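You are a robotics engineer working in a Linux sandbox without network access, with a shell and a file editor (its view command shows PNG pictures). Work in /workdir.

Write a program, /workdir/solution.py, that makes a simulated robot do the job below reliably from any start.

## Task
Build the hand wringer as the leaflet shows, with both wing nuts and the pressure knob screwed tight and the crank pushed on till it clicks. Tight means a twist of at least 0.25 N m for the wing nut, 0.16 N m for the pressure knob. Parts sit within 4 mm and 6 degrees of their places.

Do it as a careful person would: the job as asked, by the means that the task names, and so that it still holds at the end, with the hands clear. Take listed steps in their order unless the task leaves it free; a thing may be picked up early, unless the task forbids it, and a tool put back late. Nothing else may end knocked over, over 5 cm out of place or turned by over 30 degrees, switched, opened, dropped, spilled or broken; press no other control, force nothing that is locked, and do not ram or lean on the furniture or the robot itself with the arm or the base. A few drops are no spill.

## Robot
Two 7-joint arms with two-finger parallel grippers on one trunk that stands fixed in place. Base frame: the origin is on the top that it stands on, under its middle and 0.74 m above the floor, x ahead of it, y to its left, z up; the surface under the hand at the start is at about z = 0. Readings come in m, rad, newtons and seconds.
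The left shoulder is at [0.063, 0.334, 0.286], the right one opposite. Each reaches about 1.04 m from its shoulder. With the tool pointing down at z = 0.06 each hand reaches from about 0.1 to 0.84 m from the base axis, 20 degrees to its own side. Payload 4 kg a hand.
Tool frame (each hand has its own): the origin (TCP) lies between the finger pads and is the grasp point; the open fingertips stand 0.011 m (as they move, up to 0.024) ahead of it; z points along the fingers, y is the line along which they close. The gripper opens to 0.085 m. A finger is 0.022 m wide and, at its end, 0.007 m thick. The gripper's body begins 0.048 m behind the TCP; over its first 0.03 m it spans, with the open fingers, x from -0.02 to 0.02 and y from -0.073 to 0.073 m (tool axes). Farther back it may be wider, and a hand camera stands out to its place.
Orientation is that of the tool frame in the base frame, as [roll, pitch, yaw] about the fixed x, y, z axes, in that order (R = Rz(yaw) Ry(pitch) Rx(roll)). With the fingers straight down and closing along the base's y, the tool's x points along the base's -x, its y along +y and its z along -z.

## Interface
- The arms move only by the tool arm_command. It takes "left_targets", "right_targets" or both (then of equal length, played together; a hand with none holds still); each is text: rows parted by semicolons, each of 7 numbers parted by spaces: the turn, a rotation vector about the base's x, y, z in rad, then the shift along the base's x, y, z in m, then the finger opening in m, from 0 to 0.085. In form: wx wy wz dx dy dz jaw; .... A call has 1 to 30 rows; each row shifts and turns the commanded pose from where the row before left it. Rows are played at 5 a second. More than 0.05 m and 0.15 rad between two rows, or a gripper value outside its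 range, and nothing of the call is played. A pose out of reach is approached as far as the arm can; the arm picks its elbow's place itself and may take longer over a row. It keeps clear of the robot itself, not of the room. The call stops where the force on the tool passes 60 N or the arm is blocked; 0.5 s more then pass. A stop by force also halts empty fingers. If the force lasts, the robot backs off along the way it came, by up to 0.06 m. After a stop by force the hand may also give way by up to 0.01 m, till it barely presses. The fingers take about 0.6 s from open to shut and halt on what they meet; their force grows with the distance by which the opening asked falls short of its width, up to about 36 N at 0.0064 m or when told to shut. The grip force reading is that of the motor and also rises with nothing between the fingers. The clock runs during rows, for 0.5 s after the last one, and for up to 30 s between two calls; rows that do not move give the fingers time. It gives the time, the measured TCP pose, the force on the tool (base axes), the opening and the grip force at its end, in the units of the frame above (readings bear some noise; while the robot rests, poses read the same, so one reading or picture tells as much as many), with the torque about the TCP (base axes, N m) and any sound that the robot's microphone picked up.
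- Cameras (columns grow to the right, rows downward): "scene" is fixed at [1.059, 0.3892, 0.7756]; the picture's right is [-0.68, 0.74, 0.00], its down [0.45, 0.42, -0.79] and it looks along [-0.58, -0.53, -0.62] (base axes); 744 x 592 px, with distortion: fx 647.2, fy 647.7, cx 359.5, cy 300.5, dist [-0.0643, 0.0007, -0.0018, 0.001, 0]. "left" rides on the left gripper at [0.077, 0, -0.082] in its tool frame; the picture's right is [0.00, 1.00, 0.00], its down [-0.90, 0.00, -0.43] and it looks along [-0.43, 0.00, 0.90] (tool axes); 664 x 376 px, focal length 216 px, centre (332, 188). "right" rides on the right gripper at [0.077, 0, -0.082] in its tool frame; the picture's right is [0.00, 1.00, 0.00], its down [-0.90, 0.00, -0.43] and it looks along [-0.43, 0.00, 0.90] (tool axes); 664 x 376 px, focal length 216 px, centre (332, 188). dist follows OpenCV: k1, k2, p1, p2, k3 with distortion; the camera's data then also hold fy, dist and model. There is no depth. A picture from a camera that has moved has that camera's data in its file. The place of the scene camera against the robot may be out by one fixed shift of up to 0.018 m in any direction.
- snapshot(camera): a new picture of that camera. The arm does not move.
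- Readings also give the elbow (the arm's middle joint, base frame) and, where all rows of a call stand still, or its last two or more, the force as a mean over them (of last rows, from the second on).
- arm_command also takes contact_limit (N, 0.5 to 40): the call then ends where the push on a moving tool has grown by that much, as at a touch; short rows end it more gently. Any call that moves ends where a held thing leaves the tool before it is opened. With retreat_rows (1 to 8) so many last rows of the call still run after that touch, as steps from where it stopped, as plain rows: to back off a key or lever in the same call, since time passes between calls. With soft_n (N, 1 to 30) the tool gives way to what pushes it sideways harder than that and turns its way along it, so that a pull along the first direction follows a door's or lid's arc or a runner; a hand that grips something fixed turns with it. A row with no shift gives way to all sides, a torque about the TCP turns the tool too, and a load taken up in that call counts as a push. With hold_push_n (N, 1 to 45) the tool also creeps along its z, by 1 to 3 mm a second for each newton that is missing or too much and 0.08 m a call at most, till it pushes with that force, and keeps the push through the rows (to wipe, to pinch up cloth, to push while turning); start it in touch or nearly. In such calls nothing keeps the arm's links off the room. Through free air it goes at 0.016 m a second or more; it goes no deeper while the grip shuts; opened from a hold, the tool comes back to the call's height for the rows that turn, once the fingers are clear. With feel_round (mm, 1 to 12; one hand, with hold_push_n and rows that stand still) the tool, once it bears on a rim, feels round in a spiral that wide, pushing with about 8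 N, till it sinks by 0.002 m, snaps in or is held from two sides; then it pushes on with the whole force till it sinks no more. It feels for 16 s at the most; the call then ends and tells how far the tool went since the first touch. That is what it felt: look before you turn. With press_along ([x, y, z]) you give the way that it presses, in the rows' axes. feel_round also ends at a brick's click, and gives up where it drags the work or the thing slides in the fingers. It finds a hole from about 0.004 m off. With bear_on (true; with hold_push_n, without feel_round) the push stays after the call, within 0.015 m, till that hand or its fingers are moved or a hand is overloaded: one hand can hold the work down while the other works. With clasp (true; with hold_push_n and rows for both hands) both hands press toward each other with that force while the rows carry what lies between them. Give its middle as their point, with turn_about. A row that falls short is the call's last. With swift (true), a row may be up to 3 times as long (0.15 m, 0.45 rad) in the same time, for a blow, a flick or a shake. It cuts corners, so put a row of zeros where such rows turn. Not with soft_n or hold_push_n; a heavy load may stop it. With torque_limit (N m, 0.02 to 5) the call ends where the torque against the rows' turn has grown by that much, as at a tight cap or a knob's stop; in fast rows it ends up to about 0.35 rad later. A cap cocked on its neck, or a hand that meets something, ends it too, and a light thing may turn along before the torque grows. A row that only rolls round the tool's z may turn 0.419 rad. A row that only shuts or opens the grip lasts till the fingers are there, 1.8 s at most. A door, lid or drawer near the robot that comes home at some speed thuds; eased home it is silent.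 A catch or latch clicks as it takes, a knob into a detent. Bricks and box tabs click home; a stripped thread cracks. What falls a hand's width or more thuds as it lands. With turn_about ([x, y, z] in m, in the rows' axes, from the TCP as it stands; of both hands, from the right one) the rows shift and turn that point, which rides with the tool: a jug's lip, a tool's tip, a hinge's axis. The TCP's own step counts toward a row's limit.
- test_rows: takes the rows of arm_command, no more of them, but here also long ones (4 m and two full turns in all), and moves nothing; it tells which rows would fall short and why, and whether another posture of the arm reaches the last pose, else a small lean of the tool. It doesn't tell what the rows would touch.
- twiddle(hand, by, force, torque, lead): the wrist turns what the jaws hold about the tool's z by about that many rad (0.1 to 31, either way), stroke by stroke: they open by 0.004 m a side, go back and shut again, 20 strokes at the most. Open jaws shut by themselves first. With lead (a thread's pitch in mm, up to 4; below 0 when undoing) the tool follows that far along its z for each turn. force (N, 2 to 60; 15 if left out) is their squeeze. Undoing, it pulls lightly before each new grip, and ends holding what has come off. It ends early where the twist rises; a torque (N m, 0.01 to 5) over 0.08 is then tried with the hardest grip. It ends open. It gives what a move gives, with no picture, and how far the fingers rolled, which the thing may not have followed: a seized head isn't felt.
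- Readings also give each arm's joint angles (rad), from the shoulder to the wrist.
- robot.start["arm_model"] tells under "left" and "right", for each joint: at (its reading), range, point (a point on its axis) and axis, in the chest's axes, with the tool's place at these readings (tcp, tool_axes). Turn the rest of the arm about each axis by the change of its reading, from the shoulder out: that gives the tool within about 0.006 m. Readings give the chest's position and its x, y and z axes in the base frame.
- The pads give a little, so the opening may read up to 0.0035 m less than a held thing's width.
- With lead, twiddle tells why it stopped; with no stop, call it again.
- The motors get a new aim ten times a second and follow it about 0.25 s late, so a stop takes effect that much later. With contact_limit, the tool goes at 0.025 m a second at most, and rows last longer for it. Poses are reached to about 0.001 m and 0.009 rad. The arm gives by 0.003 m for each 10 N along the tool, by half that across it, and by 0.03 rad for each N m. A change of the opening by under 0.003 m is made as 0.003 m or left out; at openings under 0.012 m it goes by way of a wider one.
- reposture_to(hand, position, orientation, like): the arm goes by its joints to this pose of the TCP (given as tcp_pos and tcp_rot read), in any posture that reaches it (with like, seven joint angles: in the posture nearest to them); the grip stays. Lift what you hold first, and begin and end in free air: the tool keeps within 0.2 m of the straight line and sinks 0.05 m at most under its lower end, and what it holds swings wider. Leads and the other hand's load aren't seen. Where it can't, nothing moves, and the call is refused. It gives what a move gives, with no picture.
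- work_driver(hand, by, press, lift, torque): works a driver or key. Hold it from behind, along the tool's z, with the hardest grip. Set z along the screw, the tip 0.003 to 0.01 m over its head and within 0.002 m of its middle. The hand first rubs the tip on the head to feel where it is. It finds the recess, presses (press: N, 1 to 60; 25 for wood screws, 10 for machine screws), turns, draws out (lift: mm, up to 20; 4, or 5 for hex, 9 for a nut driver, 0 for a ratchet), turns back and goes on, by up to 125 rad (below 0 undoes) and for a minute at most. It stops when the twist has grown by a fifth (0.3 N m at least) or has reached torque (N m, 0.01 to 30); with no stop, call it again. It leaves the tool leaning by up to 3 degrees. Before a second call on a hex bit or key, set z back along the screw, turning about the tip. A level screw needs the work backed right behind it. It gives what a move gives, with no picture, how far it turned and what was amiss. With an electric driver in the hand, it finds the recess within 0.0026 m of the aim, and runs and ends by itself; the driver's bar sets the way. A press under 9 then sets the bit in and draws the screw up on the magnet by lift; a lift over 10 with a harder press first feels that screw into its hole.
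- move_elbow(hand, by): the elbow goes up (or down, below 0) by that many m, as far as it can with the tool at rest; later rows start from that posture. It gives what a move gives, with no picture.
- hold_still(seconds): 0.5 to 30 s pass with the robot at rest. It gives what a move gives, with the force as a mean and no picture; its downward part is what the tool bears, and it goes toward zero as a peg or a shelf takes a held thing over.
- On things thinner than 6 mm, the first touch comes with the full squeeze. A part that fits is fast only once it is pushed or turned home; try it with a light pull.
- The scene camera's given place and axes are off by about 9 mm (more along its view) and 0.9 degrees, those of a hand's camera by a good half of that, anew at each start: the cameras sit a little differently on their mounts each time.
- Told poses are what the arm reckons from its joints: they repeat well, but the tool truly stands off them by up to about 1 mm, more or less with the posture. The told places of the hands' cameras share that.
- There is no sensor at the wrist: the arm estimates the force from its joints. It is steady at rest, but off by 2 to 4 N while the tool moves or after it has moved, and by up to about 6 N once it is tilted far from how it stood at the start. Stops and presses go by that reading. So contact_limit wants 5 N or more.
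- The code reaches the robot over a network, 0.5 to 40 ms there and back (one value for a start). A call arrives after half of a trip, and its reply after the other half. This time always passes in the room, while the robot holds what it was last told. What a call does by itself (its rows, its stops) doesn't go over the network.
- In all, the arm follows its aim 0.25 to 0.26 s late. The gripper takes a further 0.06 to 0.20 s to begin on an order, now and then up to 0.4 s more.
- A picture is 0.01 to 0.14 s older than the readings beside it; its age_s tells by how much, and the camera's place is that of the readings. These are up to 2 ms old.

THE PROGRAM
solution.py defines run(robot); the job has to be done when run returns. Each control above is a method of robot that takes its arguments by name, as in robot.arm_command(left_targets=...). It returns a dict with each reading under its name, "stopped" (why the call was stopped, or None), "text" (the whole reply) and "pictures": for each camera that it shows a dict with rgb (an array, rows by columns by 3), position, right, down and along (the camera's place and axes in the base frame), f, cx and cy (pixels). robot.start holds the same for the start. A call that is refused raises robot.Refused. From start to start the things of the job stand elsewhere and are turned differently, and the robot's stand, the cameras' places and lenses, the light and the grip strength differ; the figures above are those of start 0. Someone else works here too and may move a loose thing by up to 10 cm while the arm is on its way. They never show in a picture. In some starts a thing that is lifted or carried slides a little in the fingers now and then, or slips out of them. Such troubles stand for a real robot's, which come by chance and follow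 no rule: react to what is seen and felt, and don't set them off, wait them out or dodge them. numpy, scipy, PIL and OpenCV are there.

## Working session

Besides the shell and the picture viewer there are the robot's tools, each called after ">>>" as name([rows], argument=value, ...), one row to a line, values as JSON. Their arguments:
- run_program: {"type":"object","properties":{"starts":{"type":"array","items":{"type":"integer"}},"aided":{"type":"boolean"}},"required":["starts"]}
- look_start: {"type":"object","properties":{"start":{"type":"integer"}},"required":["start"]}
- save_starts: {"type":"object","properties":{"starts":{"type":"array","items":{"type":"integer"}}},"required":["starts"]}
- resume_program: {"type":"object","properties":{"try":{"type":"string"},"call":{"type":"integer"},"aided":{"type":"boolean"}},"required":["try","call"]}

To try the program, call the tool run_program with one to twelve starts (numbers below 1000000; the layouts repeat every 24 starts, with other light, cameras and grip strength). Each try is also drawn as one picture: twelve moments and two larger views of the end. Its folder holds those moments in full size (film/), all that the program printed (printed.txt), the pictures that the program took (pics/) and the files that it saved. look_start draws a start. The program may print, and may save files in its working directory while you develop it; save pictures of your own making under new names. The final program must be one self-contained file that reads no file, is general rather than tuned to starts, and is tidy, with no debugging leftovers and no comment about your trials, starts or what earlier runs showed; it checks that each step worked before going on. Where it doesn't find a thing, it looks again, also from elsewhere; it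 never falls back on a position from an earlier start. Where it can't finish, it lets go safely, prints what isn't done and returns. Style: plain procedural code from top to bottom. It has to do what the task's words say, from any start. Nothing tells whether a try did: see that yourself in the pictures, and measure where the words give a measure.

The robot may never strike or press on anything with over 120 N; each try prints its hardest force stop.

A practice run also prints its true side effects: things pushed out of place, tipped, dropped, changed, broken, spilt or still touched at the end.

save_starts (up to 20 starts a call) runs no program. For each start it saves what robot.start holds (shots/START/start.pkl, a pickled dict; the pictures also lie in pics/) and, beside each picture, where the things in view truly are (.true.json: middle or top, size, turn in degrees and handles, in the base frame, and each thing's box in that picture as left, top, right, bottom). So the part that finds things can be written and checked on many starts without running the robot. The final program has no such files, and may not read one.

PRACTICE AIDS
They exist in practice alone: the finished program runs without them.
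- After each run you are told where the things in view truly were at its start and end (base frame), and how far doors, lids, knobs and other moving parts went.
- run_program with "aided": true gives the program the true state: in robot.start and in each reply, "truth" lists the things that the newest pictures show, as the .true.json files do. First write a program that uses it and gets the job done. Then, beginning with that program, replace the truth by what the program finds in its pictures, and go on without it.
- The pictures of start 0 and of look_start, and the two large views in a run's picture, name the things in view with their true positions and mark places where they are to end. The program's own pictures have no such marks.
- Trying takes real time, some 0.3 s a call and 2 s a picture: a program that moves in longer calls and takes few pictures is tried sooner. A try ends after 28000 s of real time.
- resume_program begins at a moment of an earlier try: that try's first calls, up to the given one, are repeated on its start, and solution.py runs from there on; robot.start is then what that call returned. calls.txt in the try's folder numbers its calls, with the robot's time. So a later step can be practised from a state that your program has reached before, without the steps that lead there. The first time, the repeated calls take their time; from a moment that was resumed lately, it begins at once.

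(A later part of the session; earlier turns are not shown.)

```bash
cd /workdir; ls; wc -l src/*; cat build.sh; cat psim.sh; cat ed.py
```

```text
build.sh
c0.py
dev.py
e1.py
e2.py
e3.py
ed.py
errs.py
exp.sh
f1.pkl
f1.py
f2.pkl
f2.py
f3.pkl
f3.py
f4.pkl
f4.py
f5.py
fit0.py
geo.py
lib0.py
m_frame.py
m_parts.py
mont.py
old_head.py
pics
psim.sh
runs
shots
show.sh
sim.py
solution.py
src
stack.py
start0
t1.py
t10.py
t11.py
t12.py
t13.py
t14.py
t15.py
t2.py
t3.py
t4.py
t5.py
t6.py
t7.py
t8.py
t9.py
tr.py
v
x0.py
x1.py
zoom.py
   302 src/a_head.py
   293 src/b_motion.py
   352 src/c_sight.py
   269 src/d_survey.py
   303 src/e_plan.py
   481 src/f_hands.py
    40 src/y_run.py
    49 src/z_dev.py
  2089 total
#!/bin/bash
# build.sh [final | path/to/Sxx.pkl]
cd /workdir
if [ "$1" = final ]; then cat src/[a-y]_*.py | grep -v '# DEV$' | sed 's/# FINAL //' > solution.py; else cat src/*.py > solution.py; fi
if [ -f "$1" ]; then python3 -c "
import pickle;b=open('$1','rb').read();print('call',pickle.loads(b)['calls']);open('solution.py','a').write('RESUME = %r\n'%b)"; fi
python3 -c "import ast;ast.parse(open('solution.py').read())" && wc -l solution.py
#!/bin/bash
# psim.sh names... -> runs the kinematic sim two at a time
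export OMP_NUM_THREADS=1 OPENBLAS_NUM_THREADS=1
printf '%s\n' "$@" | xargs -P2 -I{} sh -c 'timeout 900 python3 sim.py {} 2>&1 | tail -12 | cut -c1-240'
def sub(path, a, b, new):
    s=open(path).read();i=s.index(a);j=s.index(b,i) if b else len(s);open(path,'w').write(s[:i]+new+s[j:])
def rep(path,a,b):
    s=open(path).read();assert a in s,a;open(path,'w').write(s.replace(a,b))
A,B,C,D,E,F,Y,ZZ=('src/%s.py'%n for n in 'a_head b_motion c_sight d_survey e_plan f_hands y_run z_dev'.split())
```

```bash
cd /workdir; cat src/a_head.py src/b_motion.py
```

```text
"""Builds the hand wringer in the order of its leaflet.

Every part has a model made of convex pieces. The hand cameras are calibrated on the wringer's frame, parts are
found by matching their models to the pictures, and grips are chosen by checking reach and room with the same models.
Lengths are in metres, but in the tables of shapes, which are in millimetres. Poses are 4 x 4 matrices.
The wringer's own axes: x to the front (feed board), y along the rollers to the crank, z up.
"""
import functools
import itertools

import cv2
import numpy as np
from scipy.spatial import ConvexHull
from scipy.spatial.distance import cdist
from scipy.spatial.transform import Rotation

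MM = 0.001
X, Y, Z = np.eye(3)
HANDS = ("right", "left")
STATE = {}


# ---------------------------------------------------------------- poses

def unit(v):
    return np.asarray(v, float) / np.linalg.norm(v, axis=-1, keepdims=True)


def pose(place=(0, 0, 0), axes=np.eye(3)):
    T = np.eye(4)
    T[:3, :3], T[:3, 3] = axes, place
    return T


def shift(x=0.0, y=0.0, z=0.0):
    return pose((x, y, z))


def nudge(v):
    """The pose made of a shift v[:3] and a rotation vector v[3:]."""
    return pose(v[:3], cv2.Rodrigues(np.array(v[3:], float))[0])


def turn(axis, degrees):
    return nudge([0, 0, 0, *np.radians(degrees) * unit(axis)])


def turn_onto(a, b):
    """The shortest turn that brings direction a onto direction b."""
    return pose(axes=Rotation.align_vectors([b], [a])[0].as_matrix())


def about(point, motion):
    """A motion carried out about a point instead of the origin."""
    return pose(point) @ motion @ pose(-np.asarray(point))


def inv(T):
    return pose(-T[:3, :3].T @ T[:3, 3], T[:3, :3].T)


def apply(T, points):
    return np.asarray(points) @ T[:3, :3].T + T[:3, 3]


def rotvec(T):
    return Rotation.from_matrix(T[:3, :3]).as_rotvec()


def distance(A, B):
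    return np.linalg.norm(A[:3, 3] - B[:3, 3])


def angle(A, B):
    return np.degrees(np.arccos(np.clip((np.sum(A[:3, :3] * B[:3, :3]) - 1) / 2, -1, 1)))


def between(u, v):
    return np.degrees(np.arccos(np.clip(np.dot(u, v), -1, 1)))


def blend(A, B, share):
    return nudge(share * np.r_[B[:3, 3] - A[:3, 3], 0, 0, 0]) @ about(
        A[:3, 3], nudge(share * np.r_[0, 0, 0, rotvec(B @ inv(A))])) @ A


DOWN = turn(Y, 180)


# ---------------------------------------------------------------- shapes

def box(x0, x1, y0, y1, z0, z1):
    return np.array(list(itertools.product((x0, x1), (y0, y1), (z0, z1))), float)


def prism(outline, y0, y1):
    """An outline in x and z, drawn out along y."""
    return np.array([(x, y, z) for x, z in outline for y in (y0, y1)], float)


def lathe(profile, x=0.0, y=0.0, sides=20):
    """A profile of (radius, z), turned about an upright axis through x, y."""
    a = np.arange(sides) * 2 * np.pi / sides
    return np.array([(x + r * c, y + r * s, z) for r, z in profile for c, s in zip(np.cos(a), np.sin(a))])


def along_y(points):
    return points[:, [0, 2, 1]]


def make_shape(pieces, holes=(), spacing=2.0):
    """Faces and edge samples of (colour, points) pieces; holes are the (middle, normal, radius) of rims on them."""
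    planes, corners, rows = [], [], []
    for number, (_, points) in enumerate(pieces):
        hull = ConvexHull(points)
        planes.append(hull.equations[np.unique(hull.equations.round(4), axis=0, return_index=True)[1]])
        corners.append(points[hull.vertices] * MM)
        for face, neighbours in enumerate(hull.neighbors):
            for k, other in enumerate(neighbours):
                n1, n2 = hull.equations[face, :3], hull.equations[other, :3]
                if other > face and n1 @ n2 < 0.99995:
                    a, b = points[np.delete(hull.simplices[face], k)]
                    length = np.linalg.norm(b - a)
                    count = max(1, round(length / spacing))
                    rows += [(*a + (b - a) * (i + 0.5) / count, *(b - a) / length, *n1, *n2, length / count, number)
                             for i in range(count)]
    rows = np.array(rows)
    seam = np.zeros(len(rows), bool)
    for a, b in ((rows[:, 6:9], rows[:, 9:12]), (rows[:, 9:12], rows[:, 6:9])):
        onward = rows[:, :3] + 0.1 * unit(b - a * np.sum(a * b, 1, keepdims=True)) - 0.02 * a
        for number, faces in enumerate(planes):
            seam |= ((onward @ faces[:, :3].T + faces[:, 3]).max(1) < 0) & (rows[:, 13] != number)
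    rows = list(rows[~seam])
    for middle, normal, radius in holes:
        u = unit(np.cross(normal, (0.6, 0.8, 0.1)))
        v = np.cross(normal, u)
        for c, s in ((np.cos(a), np.sin(a)) for a in np.arange(16) * np.pi / 8):
            rows.append((*middle + radius * (c * u + s * v), *c * v - s * u, *normal, *normal, radius * np.pi / 8, -1))
    rows = np.array(rows)
    every = np.vstack(corners)
    return {"at": rows[:, :3] * MM, "tangent": rows[:, 3:6], "n1": rows[:, 6:9], "n2": rows[:, 9:12],
            "length": rows[:, 12] * MM, "sharp": (np.sum(rows[:, 6:9] * rows[:, 9:12], 1) < 0.85) | (rows[:, 13] < 0),
            "piece": rows[:, 13].astype(int), "planes": [faces * (1, 1, 1, MM) for faces in planes],
            "corners": corners, "colours": [colour for colour, _ in pieces], "points": every,
            "bounds": np.array([(c.min(0), c.max(0)) for c in corners]),
            "box": box(*np.c_[every.min(0), every.max(0)].ravel()), "middle": (every.min(0) + every.max(0)) / 2,
            "radius": np.linalg.norm(np.ptp(every, axis=0)) / 2,
            "holes": [(np.array(middle) * MM, normal, radius * MM) for middle, normal, radius in holes]}


def frame_shape():
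    pillar = np.vstack([box(6.8, 29, 103.1, 121.1, 55.6, 159.5), box(8.8, 27, 105.1, 119.1, 159.5, 164.7)])
    post = [("green", prism([(-44.5, 15), (44.5, 15), (29, 55.6), (-29, 55.6)], 103.1, 121.1)),
            ("green", pillar), ("green", pillar * (-1, 1, 1)),
            ("green", prism([(29, 51.5), (75.7, 73.8), (75.7, 80.7), (29, 80.7)], 103.1, 121.1)),
            ("steel", lathe([(4, 80.7), (4, 92.4), (2.5, 95.8)], 56, 112, 12))]
    pieces = [("brown", box(-59.5, 84.5, -137.2, 137.2, 0, 15.1))]
    for side in (1, -1):
        pieces += [(colour, points * (1, side, 1)) for colour, points in post]
        pieces += [("steel", lathe([(4, 164.7), (4, 191.5), (3, 193.7)], -19 * side, 112 * side, 12)),
                   ("brown", box(30.3 * side, 34.6 * side, -70.2, 70.2, 15.1, 19.3))]
    return make_shape(pieces, spacing=3)


def bearing_shape(colour, notch_up):
    cheek = prism([(6.3, 0), (18.5, 0), (18.5, 26), (8.8, 26), (6.3, 21.7)], 9.9, 14.8)
    pieces = [box(-6.3, 6.3, -14.8, 14.8, 0, 14.5)] + [cheek * (x, y, 1) for x in (1, -1) for y in (1, -1)]
    return make_shape([(colour, p if notch_up else p * (1, 1, -1) + (0, 0, 26)) for p in pieces], spacing=1.5)


def roller_shape(colour, with_crank_end):
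    pieces = [(colour, lathe([(18, -93), (20, -91), (20, 91), (18, 93)], sides=28)),
              ("steel", lathe([(11, -95.5), (11, 95.5)])),
              ("steel", lathe([(6, -130), (6, 163 if with_crank_end else 130)]))]
    if with_crank_end:
        pieces.append(("steel", lathe([(10, 142), (10, 148)])))
    return make_shape([(c, along_y(p)) for c, p in pieces], spacing=4)


def spring_shape():
    bow = [(y, 15.6 * (1 - (y / 101) ** 2)) for y in np.linspace(-101, 101, 10)]
    pieces = [np.array([(x, y, z + up) for x in (-12, 12) for y, z in bow[i:i + 2] for up in (0, 3.8)])
              for i in range(9)]
    pieces += [box(-5.7, 5.7, 101 * side, 124 * side, 0, 3.8) for side in (1, -1)]
    return make_shape([("slate", p) for p in pieces], spacing=3)


def pan_shape():
    rim = [(x * (23.8 + 5 * np.cos(a)), y * (94.8 + 5 * np.sin(a)), z) for x in (1, -1) for y in (1, -1)
           for a in np.linspace(0, np.pi / 2, 3) for z in (0, 21.7)]
    return make_shape([("steel", np.array(rim))], spacing=3)


WING = prism([(7.5, 1.5), (9.5, 1.5), (19, 14.3), (18, 21.2), (12, 21.2), (7.1, 11.3)], -2, 2)
SHAPES = {
    "frame": frame_shape(),
    "leaflet": make_shape([("paper", prism([(0, 0), (-150, 260), (-150, 0)], -217.5, 217.5))], spacing=8),
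    "roller rest": make_shape([("wood", box(-75, 75, -72, 72, 0, 16))], spacing=5),
    "drip pan": pan_shape(),
    "lower bearing": bearing_shape("black", True),
    "upper bearing": bearing_shape("red", False),
    "lower roller": roller_shape("cream", True),
    "upper roller": roller_shape("blue", False),
    "leaf spring": spring_shape(),
    "top bar": make_shape([("green", box(-28, 28, -128, 128, 0, 12)), ("brass", lathe([(13, 12), (13, 20)]))],
                          [((-19, 112, 12), Z, 5), ((19, -112, 12), Z, 5), ((0, 0, 20), Z, 4.8)], 3),
    "washer": make_shape([("steel", lathe([(11.1, 0), (11.1, 2.5)]))], [((0, 0, 2.5), Z, 4.5)], 1.5),
    "wing nut": make_shape([("brass", lathe([(9, 0), (9, 11.3)])), ("brass", WING), ("brass", WING * (-1, 1, 1))],
                           [((0, 0, 11.3), Z, 4.2), ((0, 0, 0), -Z, 4.2)], 1.5),
    "pressure knob": make_shape([("steel", lathe([(3, 0), (4, 2), (4, 25.3)], sides=12)),
                                 ("black", lathe([(8, 25.3), (8, 35)])),
                                 ("black", lathe([(17, 35), (17, 48), (14, 50)]))], spacing=1.5),
    "feed board": make_shape([("wood", box(-22, 22, -128, 128, 0, 10.7))],
                             [((0, 112, 10.7), Z, 5), ((0, -112, 10.7), Z, 5)], 3),
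    "crank": make_shape([("green", along_y(lathe([(12.5, 0), (12.5, 19), (10.5, 21)]))),
                         ("green", box(-6.3, 6.3, 0.6, 6.8, -61.5, -10)),
                         ("wood", along_y(lathe([(6, 6.8), (9.5, 31), (9.2, 62), (5.5, 68)], 0, -55)))],
                        [((0, 0, 0), -Y, 7.5)], 1.5),
    "rack": make_shape([("wood", box(-29, 29, -89.3, 89.3, 0, 6.3)), ("wood", lathe([(11, 6.3), (11, 34.4)], 0, 58.1)),
                        ("wood", box(-21.4, 21.4, -65.9, -58.7, 6.3, 15.7)),
                        ("wood", box(-21.4, 21.4, -11.6, -4.4, 6.3, 15.7))], [((0, 58.1, 34.4), Z, 4.9)]),
}
# The ways each kind can lie: which of its own directions points down, and the turn after which it looks the same.
BEARING_RESTS = [(-Z, 180), (Z, 180), (X, 360), (Y, 360)]
RESTS = {
    "frame": [(-Z, 360)], "leaflet": [(-Z, 180)], "rack": [(-Z, 360)], "drip pan": [(-Z, 180)], "feed board": [(-Z, 180)],
    "lower bearing": BEARING_RESTS, "upper bearing": BEARING_RESTS, "washer": [(-Z, 1)],
    "lower roller": [(-Z, 360)], "upper roller": [(-Z, 180)], "top bar": [(-Z, 180)],
    "leaf spring": [(-Z, 180), (X, 360)],
    "wing nut": [(-Z, 180), (Z, 180), (unit((0, 1, 0.1)), 360)],
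    "pressure knob": [(X, 360), (Z, 1), (unit((1, 0, -0.39)), 360)],
    "crank": [(X, 360), (-X, 360), (-Y, 360)],
}
# The height at which a kind's outline is sought when it lies on the top.
LEVELS = {"frame": 0.015, "leaflet": 0.0, "rack": 0.006, "drip pan": 0.018, "feed board": 0.01, "lower bearing": 0.015,
          "upper bearing": 0.015, "washer": 0.018, "lower roller": 0.026, "upper roller": 0.026, "top bar": 0.011,
          "leaf spring": 0.012, "wing nut": 0.01, "pressure knob": 0.02, "crank": 0.013}
# The heights at which the rack and the roller rest hold their parts.
FLOORS = {"washer": 0.0157, "lower roller": 0.006, "upper roller": 0.006}


def fingertip(opening):
    """How far the fingertips stand ahead of the TCP: they swing forward as they close."""
    return np.sqrt(0.0575 ** 2 - (opening / 2 - 0.0055) ** 2) - 0.033


@functools.cache
def hand_shape(opening_mm, count):
    """So many pieces of the hand, in its tool frame: first the fingers, then the palm, the camera and the wrist."""
    half, tip = opening_mm / 2, fingertip(opening_mm * MM) / MM
    pad = box(-11, 11, half, half + 7, tip - 37.5, tip)
    back = box(-11, 11, half + 3, half + 13, tip - 39, tip - 6)
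    elbow = -68 - 0.25 * opening_mm
    outer = np.vstack([box(-13.5, 13.5, half + 1, half + 22, tip - 45, tip - 38),
                       box(-13.5, 13.5, half + 20, half + 32, tip - 56, tip - 46),
                       box(-13.5, 13.5, 52, 64 + opening_mm / 12, elbow - 10, elbow + 3)])
    inner = np.vstack([box(-19.5, 19.5, half + 1, half + 13, tip - 52, tip - 41), box(-19.5, 19.5, 6, 20, -92, -82)])
    pieces = [p * (1, side, 1) for p in (pad, back, outer, inner) for side in (1, -1)]
    pieces += [np.vstack([box(-15, 15, -20, 20, -50, -47), box(-19, 19, -42, 42, -90, -70)]),
               lathe([(34, -88), (38, -100), (38, -160)], sides=10), box(-56, -30, -20, 20, -128, -75),
               prism([(62, -86), (84, -76), (98, -105), (40, -130), (36, -115)], -22, 22),
               lathe([(47, -160), (47, -330)], sides=10), box(40, 88, -46, 46, -208, -158)]
    return make_shape([("hand", p) for p in pieces[:count]], spacing=5)


def hand_model(opening, whole=True):
    return hand_shape(round(min(max(float(opening), 0), 0.085) / MM), 14 if whole else 9)


def depth_in(shape, points, reach):
    """The least distance of the points from the shape (below zero inside it), or reach if they are all farther."""
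    points = np.ascontiguousarray(points.T)
    low, high = shape["bounds"].transpose(1, 0, 2)[..., None] + np.array([-1, 1]).reshape(2, 1, 1, 1) * max(reach, 0)
    points = points[:, np.all((points > low.min(0)) & (points < high.max(0)), 0)]
    near = np.all((points > low) & (points < high), 1)
    for piece in np.flatnonzero(near.any(1)):
        faces = shape["planes"][piece]
        reach = min(reach, (faces[:, :3] @ points[:, near[piece]] + faces[:, 3:]).max(0).min())
    return reach


def clearance(a, A, b, B, reach=0.02):
    """The room between two shapes at the poses A and B, up to reach."""
    if np.linalg.norm(apply(A, a["middle"]) - apply(B, b["middle"])) > a["radius"] + b["radius"] + reach:
        return reach
    a_in_b = inv(B) @ A
    return depth_in(a, apply(inv(a_in_b), b["at"]), depth_in(b, apply(a_in_b, a["at"]), reach))


def hidden(shape, points, eye):
    """Which of the points the shape hides from the eye, all in the shape's frame."""
    out = np.zeros(len(points), bool)
    for faces in shape["planes"]:
        start = points @ faces[:, :3].T + faces[:, 3] + 0.05 * MM
        rate = faces[:, :3] @ eye + faces[:, 3] + 0.05 * MM - start
        crossing = -start / np.where(np.abs(rate) < 1e-12, 1e-12, rate)
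        out |= np.where(rate < 0, crossing, 0).max(1).clip(0) < np.where(rate >= 0, crossing, 1).min(1).clip(None, 1)
    return out


def lowest(shape, T):
    return apply(T, shape["points"])[:, 2].min()


# ---------------------------------------------------------------- the arms

def order(name, **arguments):
    reply = getattr(STATE["robot"], name)(**arguments)
    if "left_tcp_pos" in reply:
        STATE["reading"] = reply
    if any(row.startswith("heard") and ("snap" in row or "click" in row) for row in reply["text"].splitlines()):
        STATE["clicked"] = True
    STATE["calls"] = STATE.get("calls", 0) + 1; STATE["truth"] = reply.get("truth") or STATE.get("truth")  # DEV
    log(STATE["calls"], name, {k: v for k, v in arguments.items() if "targets" not in k and k not in ("like", "orientation", "position")}, reply.get("clock"), reply["stopped"] or "", *["NOTE " + l for l in reply["text"].splitlines() if not l.startswith(("left_", "right_", "clock", "chest", "right joints", "left joints", "stopped", "stops so far", "hardest press")) and name != "snapshot"])  # DEV
    return reply


def reading(hand, name):
    return np.array(STATE["reading"][f"{hand}_{name}"])


def tool(hand):
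    """The tool's measured pose, brought into line with the places that its camera reports."""
    return pose(reading(hand, "tcp_pos") + STATE[hand]["bias"],
                Rotation.from_euler("xyz", reading(hand, "tcp_rot")).as_matrix())


def set_up_arm(hand):
    """Reads the arm as a ball shoulder, a hinge elbow and a ball wrist."""
    start = STATE["reading"]
    model = start["arm_model"][hand]
    shoulder, elbow, wrist, tcp = np.array([*model["point"][1::2], model["tcp"]])
    links = np.array([elbow - shoulder, wrist - elbow, tcp - wrist])
    signs = np.ones(7)
    signs[::2] = np.sign(np.sum(np.vstack([Z, links]) * model["axis"][::2], 1))
    arm = STATE[hand] = {"shoulder": shoulder + start["chest position"], "lengths": np.linalg.norm(links, axis=1),
                         "signs": signs, "range": np.array(model["range"]), "flange": np.eye(3),
                         "bias": np.zeros(3), "datum": np.zeros(3), "jaw": 0.085, "held": None, "mount": np.eye(4)}
    arm["aim"] = tool(hand)
    arm["flange"] = forward(hand, model["at"])[0][:3, :3].T @ np.array(model["tool_axes"]).T
    arm["parked"] = arm_spine(hand, posture(hand, parking(hand)))


def forward(hand, joints):
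    """The tool's pose at these joint angles, and the places of shoulder, elbow and wrist."""
    arm = STATE[hand]
    q = arm["signs"] * joints
    axes, places = np.eye(3), [arm["shoulder"]]
    for angles, length in zip(q[:6].reshape(3, 2), arm["lengths"]):
        axes = axes @ Rotation.from_euler("ZY", angles).as_matrix()
        places.append(places[-1] + length * axes[:, 2])
    return pose(places[3], axes @ turn(Z, np.degrees(q[6]))[:3, :3] @ arm["flange"]), np.array(places[:3])


def aim_link(axes, direction, bend):
    """The two joint angles that point a link along direction, and the link's axes then."""
    d = np.einsum("nji,nj->ni", axes, direction)
    roll, pitch = np.arctan2(bend * d[:, 1], bend * d[:, 0]), bend * np.arccos(d[:, 2].clip(-1, 1))
    return roll, pitch, axes @ Rotation.from_euler("ZY", np.c_[roll, pitch]).as_matrix()


def postures(hand, T):
    """Joint angles that reach T with the elbow raised and the joints off their stops, each with its strain."""
    arm = STATE[hand]
    upper, fore, last = arm["lengths"]
    span = T[:3, 3] - last * T[:3, 2] - arm["shoulder"]
    far = np.linalg.norm(span)
    if not 0.255 < far < upper + fore - 0.012:
        return np.zeros((0, 7)), np.zeros(0)
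    swivel, shoulder_bend, wrist_bend = np.array(list(
        itertools.product(np.radians(np.arange(-80, 81, 10)), (1, -1), (1, -1)))).T
    side = unit(np.cross(Z, span))
    ahead = (upper ** 2 - fore ** 2 + far ** 2) / (2 * far)
    elbow = ahead * span / far + np.sqrt(upper ** 2 - ahead ** 2) * (
        np.outer(np.cos(swivel), np.cross(span / far, side)) + np.outer(np.sin(swivel), side))
    q1, q2, axes = aim_link(np.tile(np.eye(3), (len(elbow), 1, 1)), elbow / upper, shoulder_bend)
    q3, q4, axes = aim_link(axes, (span - elbow) / fore, 1)
    q5, q6, axes = aim_link(axes, np.tile(T[:3, 2], (len(elbow), 1)), wrist_bend)
    rest = np.einsum("nji,j->ni", axes, T[:3, :3] @ arm["flange"][0])
    q = np.c_[q1, q2, q3, q4, q5, q6, np.arctan2(rest[:, 1], rest[:, 0])] * arm["signs"]
    slack = np.minimum(q - arm["range"][:, 0], arm["range"][:, 1] - q)
    strain = (np.sum((0.45 - slack).clip(0) ** 2, 1) * 10 + swivel ** 2 + 0.3 * q[:, 2] ** 2 + 0.1 * q[:, 4] ** 2
              + 10 * (0.4 - np.abs(q6)).clip(0) ** 2)
    good = np.all(slack > (0.1, 0.1, 0.1, 0.04, 0.1, 0.08, 0.1), 1) & (elbow[:, 2] > -0.02)
    return q[good], strain[good]


def posture(hand, T, near=None, pull=0.1):
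    """The easiest posture that reaches T, drawn toward the joint angles near; None where there is none."""
    q, strain = postures(hand, T)
    if near is not None:
        strain = strain + pull * np.sum((q - near) ** 2, 1)
    return q[strain.argmin()] if len(q) else None


def arm_spine(hand, joints):
    """Points along the middle of the upper arm, the forearm and the wrist."""
    T, places = forward(hand, joints)
    places = np.vstack([places, apply(T, (0, 0, -0.12))])
    return np.vstack([np.linspace(a, b, 10) for a, b in zip(places, places[1:])])


def link_room(hand, joints, other_joints=None):
    """The room that the links have to spare from the top, the tall things, the trunk and the other arm, which is
    parked or at these joint angles."""
    spine, other = arm_spine(hand, joints), other_hand(hand)
    ours, theirs = (np.linspace(STATE[one]["shoulder"] * (1, 1, 0), STATE[one]["shoulder"], 8) for one in (hand, other))
    theirs = np.vstack([theirs, STATE[other]["parked"] if other_joints is None else arm_spine(other, other_joints)])
    return min(spine[:20, 2].min() - 0.065, cdist(spine, np.linspace(0 * Z, 0.9 * Z, 20)).min() - 0.115,
               cdist(spine, theirs).min() - 0.145, cdist(spine[18:], ours).min() - 0.125,
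               *(depth_in(SHAPES[thing["kind"]], apply(inv(thing["at"]), spine[2:20]), 0.1) - 0.065
                 for thing in STATE["things"] if thing["kind"] in ("frame", "leaflet")))


def room_now(hand, joints):
    return link_room(hand, joints, reading(other_hand(hand), "joint angles"))


def other_hand(hand):
    return HANDS[1 - HANDS.index(hand)]


def loose_things(but=()):
    """The things whose places are known and that no hand holds."""
    but = [*but, *(STATE[hand]["held"]["thing"] for hand in HANDS if STATE[hand]["held"])]
    return [thing for thing in STATE["things"] if not thing.get("lost") and not any(thing is other for other in but)]


def is_clear(shape, T, margin, things):
    """Whether a shape at T keeps the margin from all these things."""
    if not things:
        return True
    ours = T[:3, :3] @ shape["points"].T + T[:3, 3:]
    theirs = np.array([apply(thing["at"], SHAPES[thing["kind"]]["box"]) for thing in things])
    near = np.all((theirs.max(1) > ours.min(1) - margin) & (theirs.min(1) < ours.max(1) + margin), 1)
    return all(clearance(shape, T, SHAPES[thing["kind"]], thing["at"], margin) >= margin
               for thing in itertools.compress(things, near))


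def hand_and_load(hand):
    """The shapes that move with a hand, and their poses in its tool frame."""
    held = STATE[hand]["held"]
    if not held:
        return [(hand_model(STATE[hand]["jaw"]), np.eye(4))]
    return [(hand_model(held["width"]), np.eye(4)), (SHAPES[held["thing"]["kind"]], inv(held["at"]))]


def way_clear(hand, poses, margin, floor):
    """Whether the hand and what it holds keep the margin from everything and stay above the floor at these poses."""
    things, other = loose_things(), other_hand(hand)
    return all(lowest(shape, T @ offset) > floor and is_clear(shape, T @ offset, margin, things)
               and all(clearance(shape, T @ offset, theirs, tool(other) @ B, margin) >= margin
                       for theirs, B in hand_and_load(other))
               for T in poses for shape, offset in hand_and_load(hand))


def line(A, B, step=0.02):
    count = int(max(distance(A, B) / step, angle(A, B) / 8)) + 1
    return [blend(A, B, (i + 1) / count) for i in range(count)]


def after_move(hand, reply, goal):
    """Notes where the hand is aimed now, and where what it holds has got to."""
    arm = STATE[hand]
    arrived = not reply["stopped"] and distance(tool(hand), goal) < 0.005 and angle(tool(hand), goal) < 2.5
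    arm["aim"] = goal if arrived else tool(hand)
    log("   ", hand, "off", (tool(hand)[:3, 3] - goal[:3, 3]) / MM, "%.1f" % angle(tool(hand), goal), "q", reading(hand, "joint angles"), "F", reading(hand, "wrist_force"), "T", reading(hand, "ft_torque"), "w %.1f" % (reading(hand, "grip_width") / MM))  # DEV
    for holder in HANDS:
        held = STATE[holder]["held"]
        if held:
            held["thing"]["at"] = STATE[holder]["aim"] @ inv(held["at"])
            if reading(holder, "grip_width") < held["width"] - 0.0055:
                held["thing"]["lost"], STATE[holder]["held"] = True, None
                raise RuntimeError(f"the {held['thing']['kind']} slipped out of the fingers")
    return arrived


def play(hand, count, rotation, offset, **options):
    """Turns and shifts the tool in so many equal rows; tells whether it arrived."""
    start = STATE[hand]["aim"]
    row = " ".join(f"{value:.6f}" for value in (*rotation / count, *offset / count, STATE[hand]["jaw"]))
    reply = order("arm_command", **{f"{hand}_targets": "; ".join([row] * count)}, **options)
    return after_move(hand, reply, pose(offset) @ about(start[:3, 3], nudge([0, 0, 0, *rotation])) @ start)


def glide(hand, goal, step=0.04, **options):
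    """Moves the tool along a straight line; tells whether it arrived."""
    start = STATE[hand]["aim"]
    count = min(int(max(distance(start, goal) / step, angle(start, goal) / 7)) + 1, 30)
    return play(hand, count, rotvec(goal @ inv(start)), (goal - start)[:3, 3], **options)


def roll(hand, radians, ahead=0.0, step=0.17, **options):
    """Turns the tool about the line of its fingers, slowly enough for the wrist alone to follow."""
    z = STATE[hand]["aim"][:3, 2]
    return play(hand, int(abs(radians) / step) + 1, radians * z, ahead * z, **options)


def set_jaw(hand, opening):
    STATE[hand]["jaw"] = float(np.clip(opening, 0, 0.085))
    glide(hand, STATE[hand]["aim"])
    return float(reading(hand, "grip_width"))


def swing(hand, joints, goal):
    """Moves by the joints to the posture that reaches goal, in stages; tells whether it arrived."""
    start = reading(hand, "joint angles")
    stages = int(np.abs((joints - start) * (1, 1, 1, 1, 1, 1, 0.4)).max() / 0.9) + 1
    for stage in range(1, stages + 1):
        like = start + (joints - start) * stage / stages
        T = goal if stage == stages else forward(hand, like)[0]
        try:
            reply = order("reposture_to", hand=hand, position=(T[:3, 3] - STATE[hand]["bias"]).tolist(), like=like.tolist(),
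                          orientation=Rotation.from_matrix(T[:3, :3]).as_euler("xyz").tolist())
        except STATE["robot"].Refused as refusal:
            log("refused", refusal)  # DEV
            return False
        if not after_move(hand, reply, T):
            return False
    return True


def raised(hand, T, joints):
    """T and poses ever higher above it to which the hand has a straight way, each with its posture."""
    found, least = [(T, joints)], min(0, room_now(hand, joints) - 0.003)
    inward = unit((STATE[hand]["shoulder"] - T[:3, 3]) * (1, 1, 0))
    for rise in (0.05, 0.1, 0.16, 0.23, 0.3):
        for way in (Z, Z + 0.5 * inward, Z - T[:3, 2], Z - 0.5 * inward):
            up = pose(rise * way / way[2].clip(1)) @ T
            q = posture(hand, up, joints, 100)
            if (q is not None and np.abs(q - joints).max() < 1.3 and room_now(hand, q) > least
                    and way_clear(hand, line(T, up, 0.03)[1:], 0.001, 0)):
                found.append((up, q))
                break
    return found


def routes(hand, goal, joints):
    """Clear routes to the goal, the shortest first: a straight rise, swings of the joints, a straight way down."""
    here = (STATE[hand]["aim"], reading(hand, "joint angles"))
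    least = min(0, room_now(hand, here[1]) - 0.003, room_now(hand, joints) - 0.003)

    def swing_clear(start, end, margin=0.02):
        path = np.linspace(start, end, int(np.abs(end - start).max() / 0.07) + 3)[1:]
        return (all(room_now(hand, q) > least for q in path[::2])
                and way_clear(hand, (forward(hand, q)[0] for q in path[::-1]), margin, STATE["floor"]))

    if swing_clear(here[1], joints):
        yield [here, (goal, joints)]
    pairs = sorted(itertools.product(raised(hand, *here), raised(hand, goal, joints)),
                   key=lambda pair: 2 * max(pair[0][0][2, 3], pair[1][0][2, 3]) + pair[0][0][2, 3] + pair[1][0][2, 3])
    for first, last in pairs[1:]:
        if swing_clear(first[1], last[1]):
            yield [first, last]
    chance = np.random.default_rng(0)
    for margin in [0.02] * 150 + [0.01] * 250:
        first, last = pairs[chance.integers(len(pairs))]
        q = first[1] + (last[1] - first[1]) * chance.random(7) + chance.normal((0, -0.25, 0, 0, 0, 0, 0), 0.3)
        q = q.clip(*(STATE[hand]["range"] + (0.25, -0.25)).T)
        if swing_clear(first[1], q, margin) and swing_clear(q, last[1], margin):
            yield [first, (forward(hand, q)[0], q), last]


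def travel(hand, goal, joints=None):
    """Takes the hand to goal through free air; tells whether it got there."""
    arm = STATE[hand]
    joints = posture(hand, goal, reading(hand, "joint angles")) if joints is None else joints
    for failures in range(3 * (joints is not None)):
        route = next(itertools.islice(routes(hand, goal, joints), failures, None), None)
        if route is None:
            break
        log("route", hand, [T[:3, 3] for T, _ in route], goal[:3, 3])  # DEV
        if ((route[0][0] is arm["aim"] or glide(hand, route[0][0])) and all(swing(hand, q, T) for T, q in route[1:])
                and (route[-1][0] is goal or glide(hand, goal))):
            return True
    return False


def parking(hand):
    side = np.sign(STATE[hand]["shoulder"][1])
    return pose(STATE[hand]["shoulder"] * (1, 1, 0) + (0.22, 0.2 * side, 0.36)) @ turn(Z, -90 * side) @ DOWN


def go(hand, goal, near=None):
    """Takes the hand to goal, in the posture nearest to the joint angles near; the other gives way if it has to."""
    joints, other = None if near is None else posture(hand, goal, near, 100), other_hand(hand)
    if not (travel(hand, goal, joints)
            or not STATE[other]["held"] and travel(other, parking(other)) and travel(hand, goal, joints)):
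        raise RuntimeError(f"the {hand} hand found no way to its goal")


def park(hand):
    """Draws the hand back to its own side, out of the other's way."""
    if distance(STATE[hand]["aim"], parking(hand)) > 0.01:
        go(hand, parking(hand))
```

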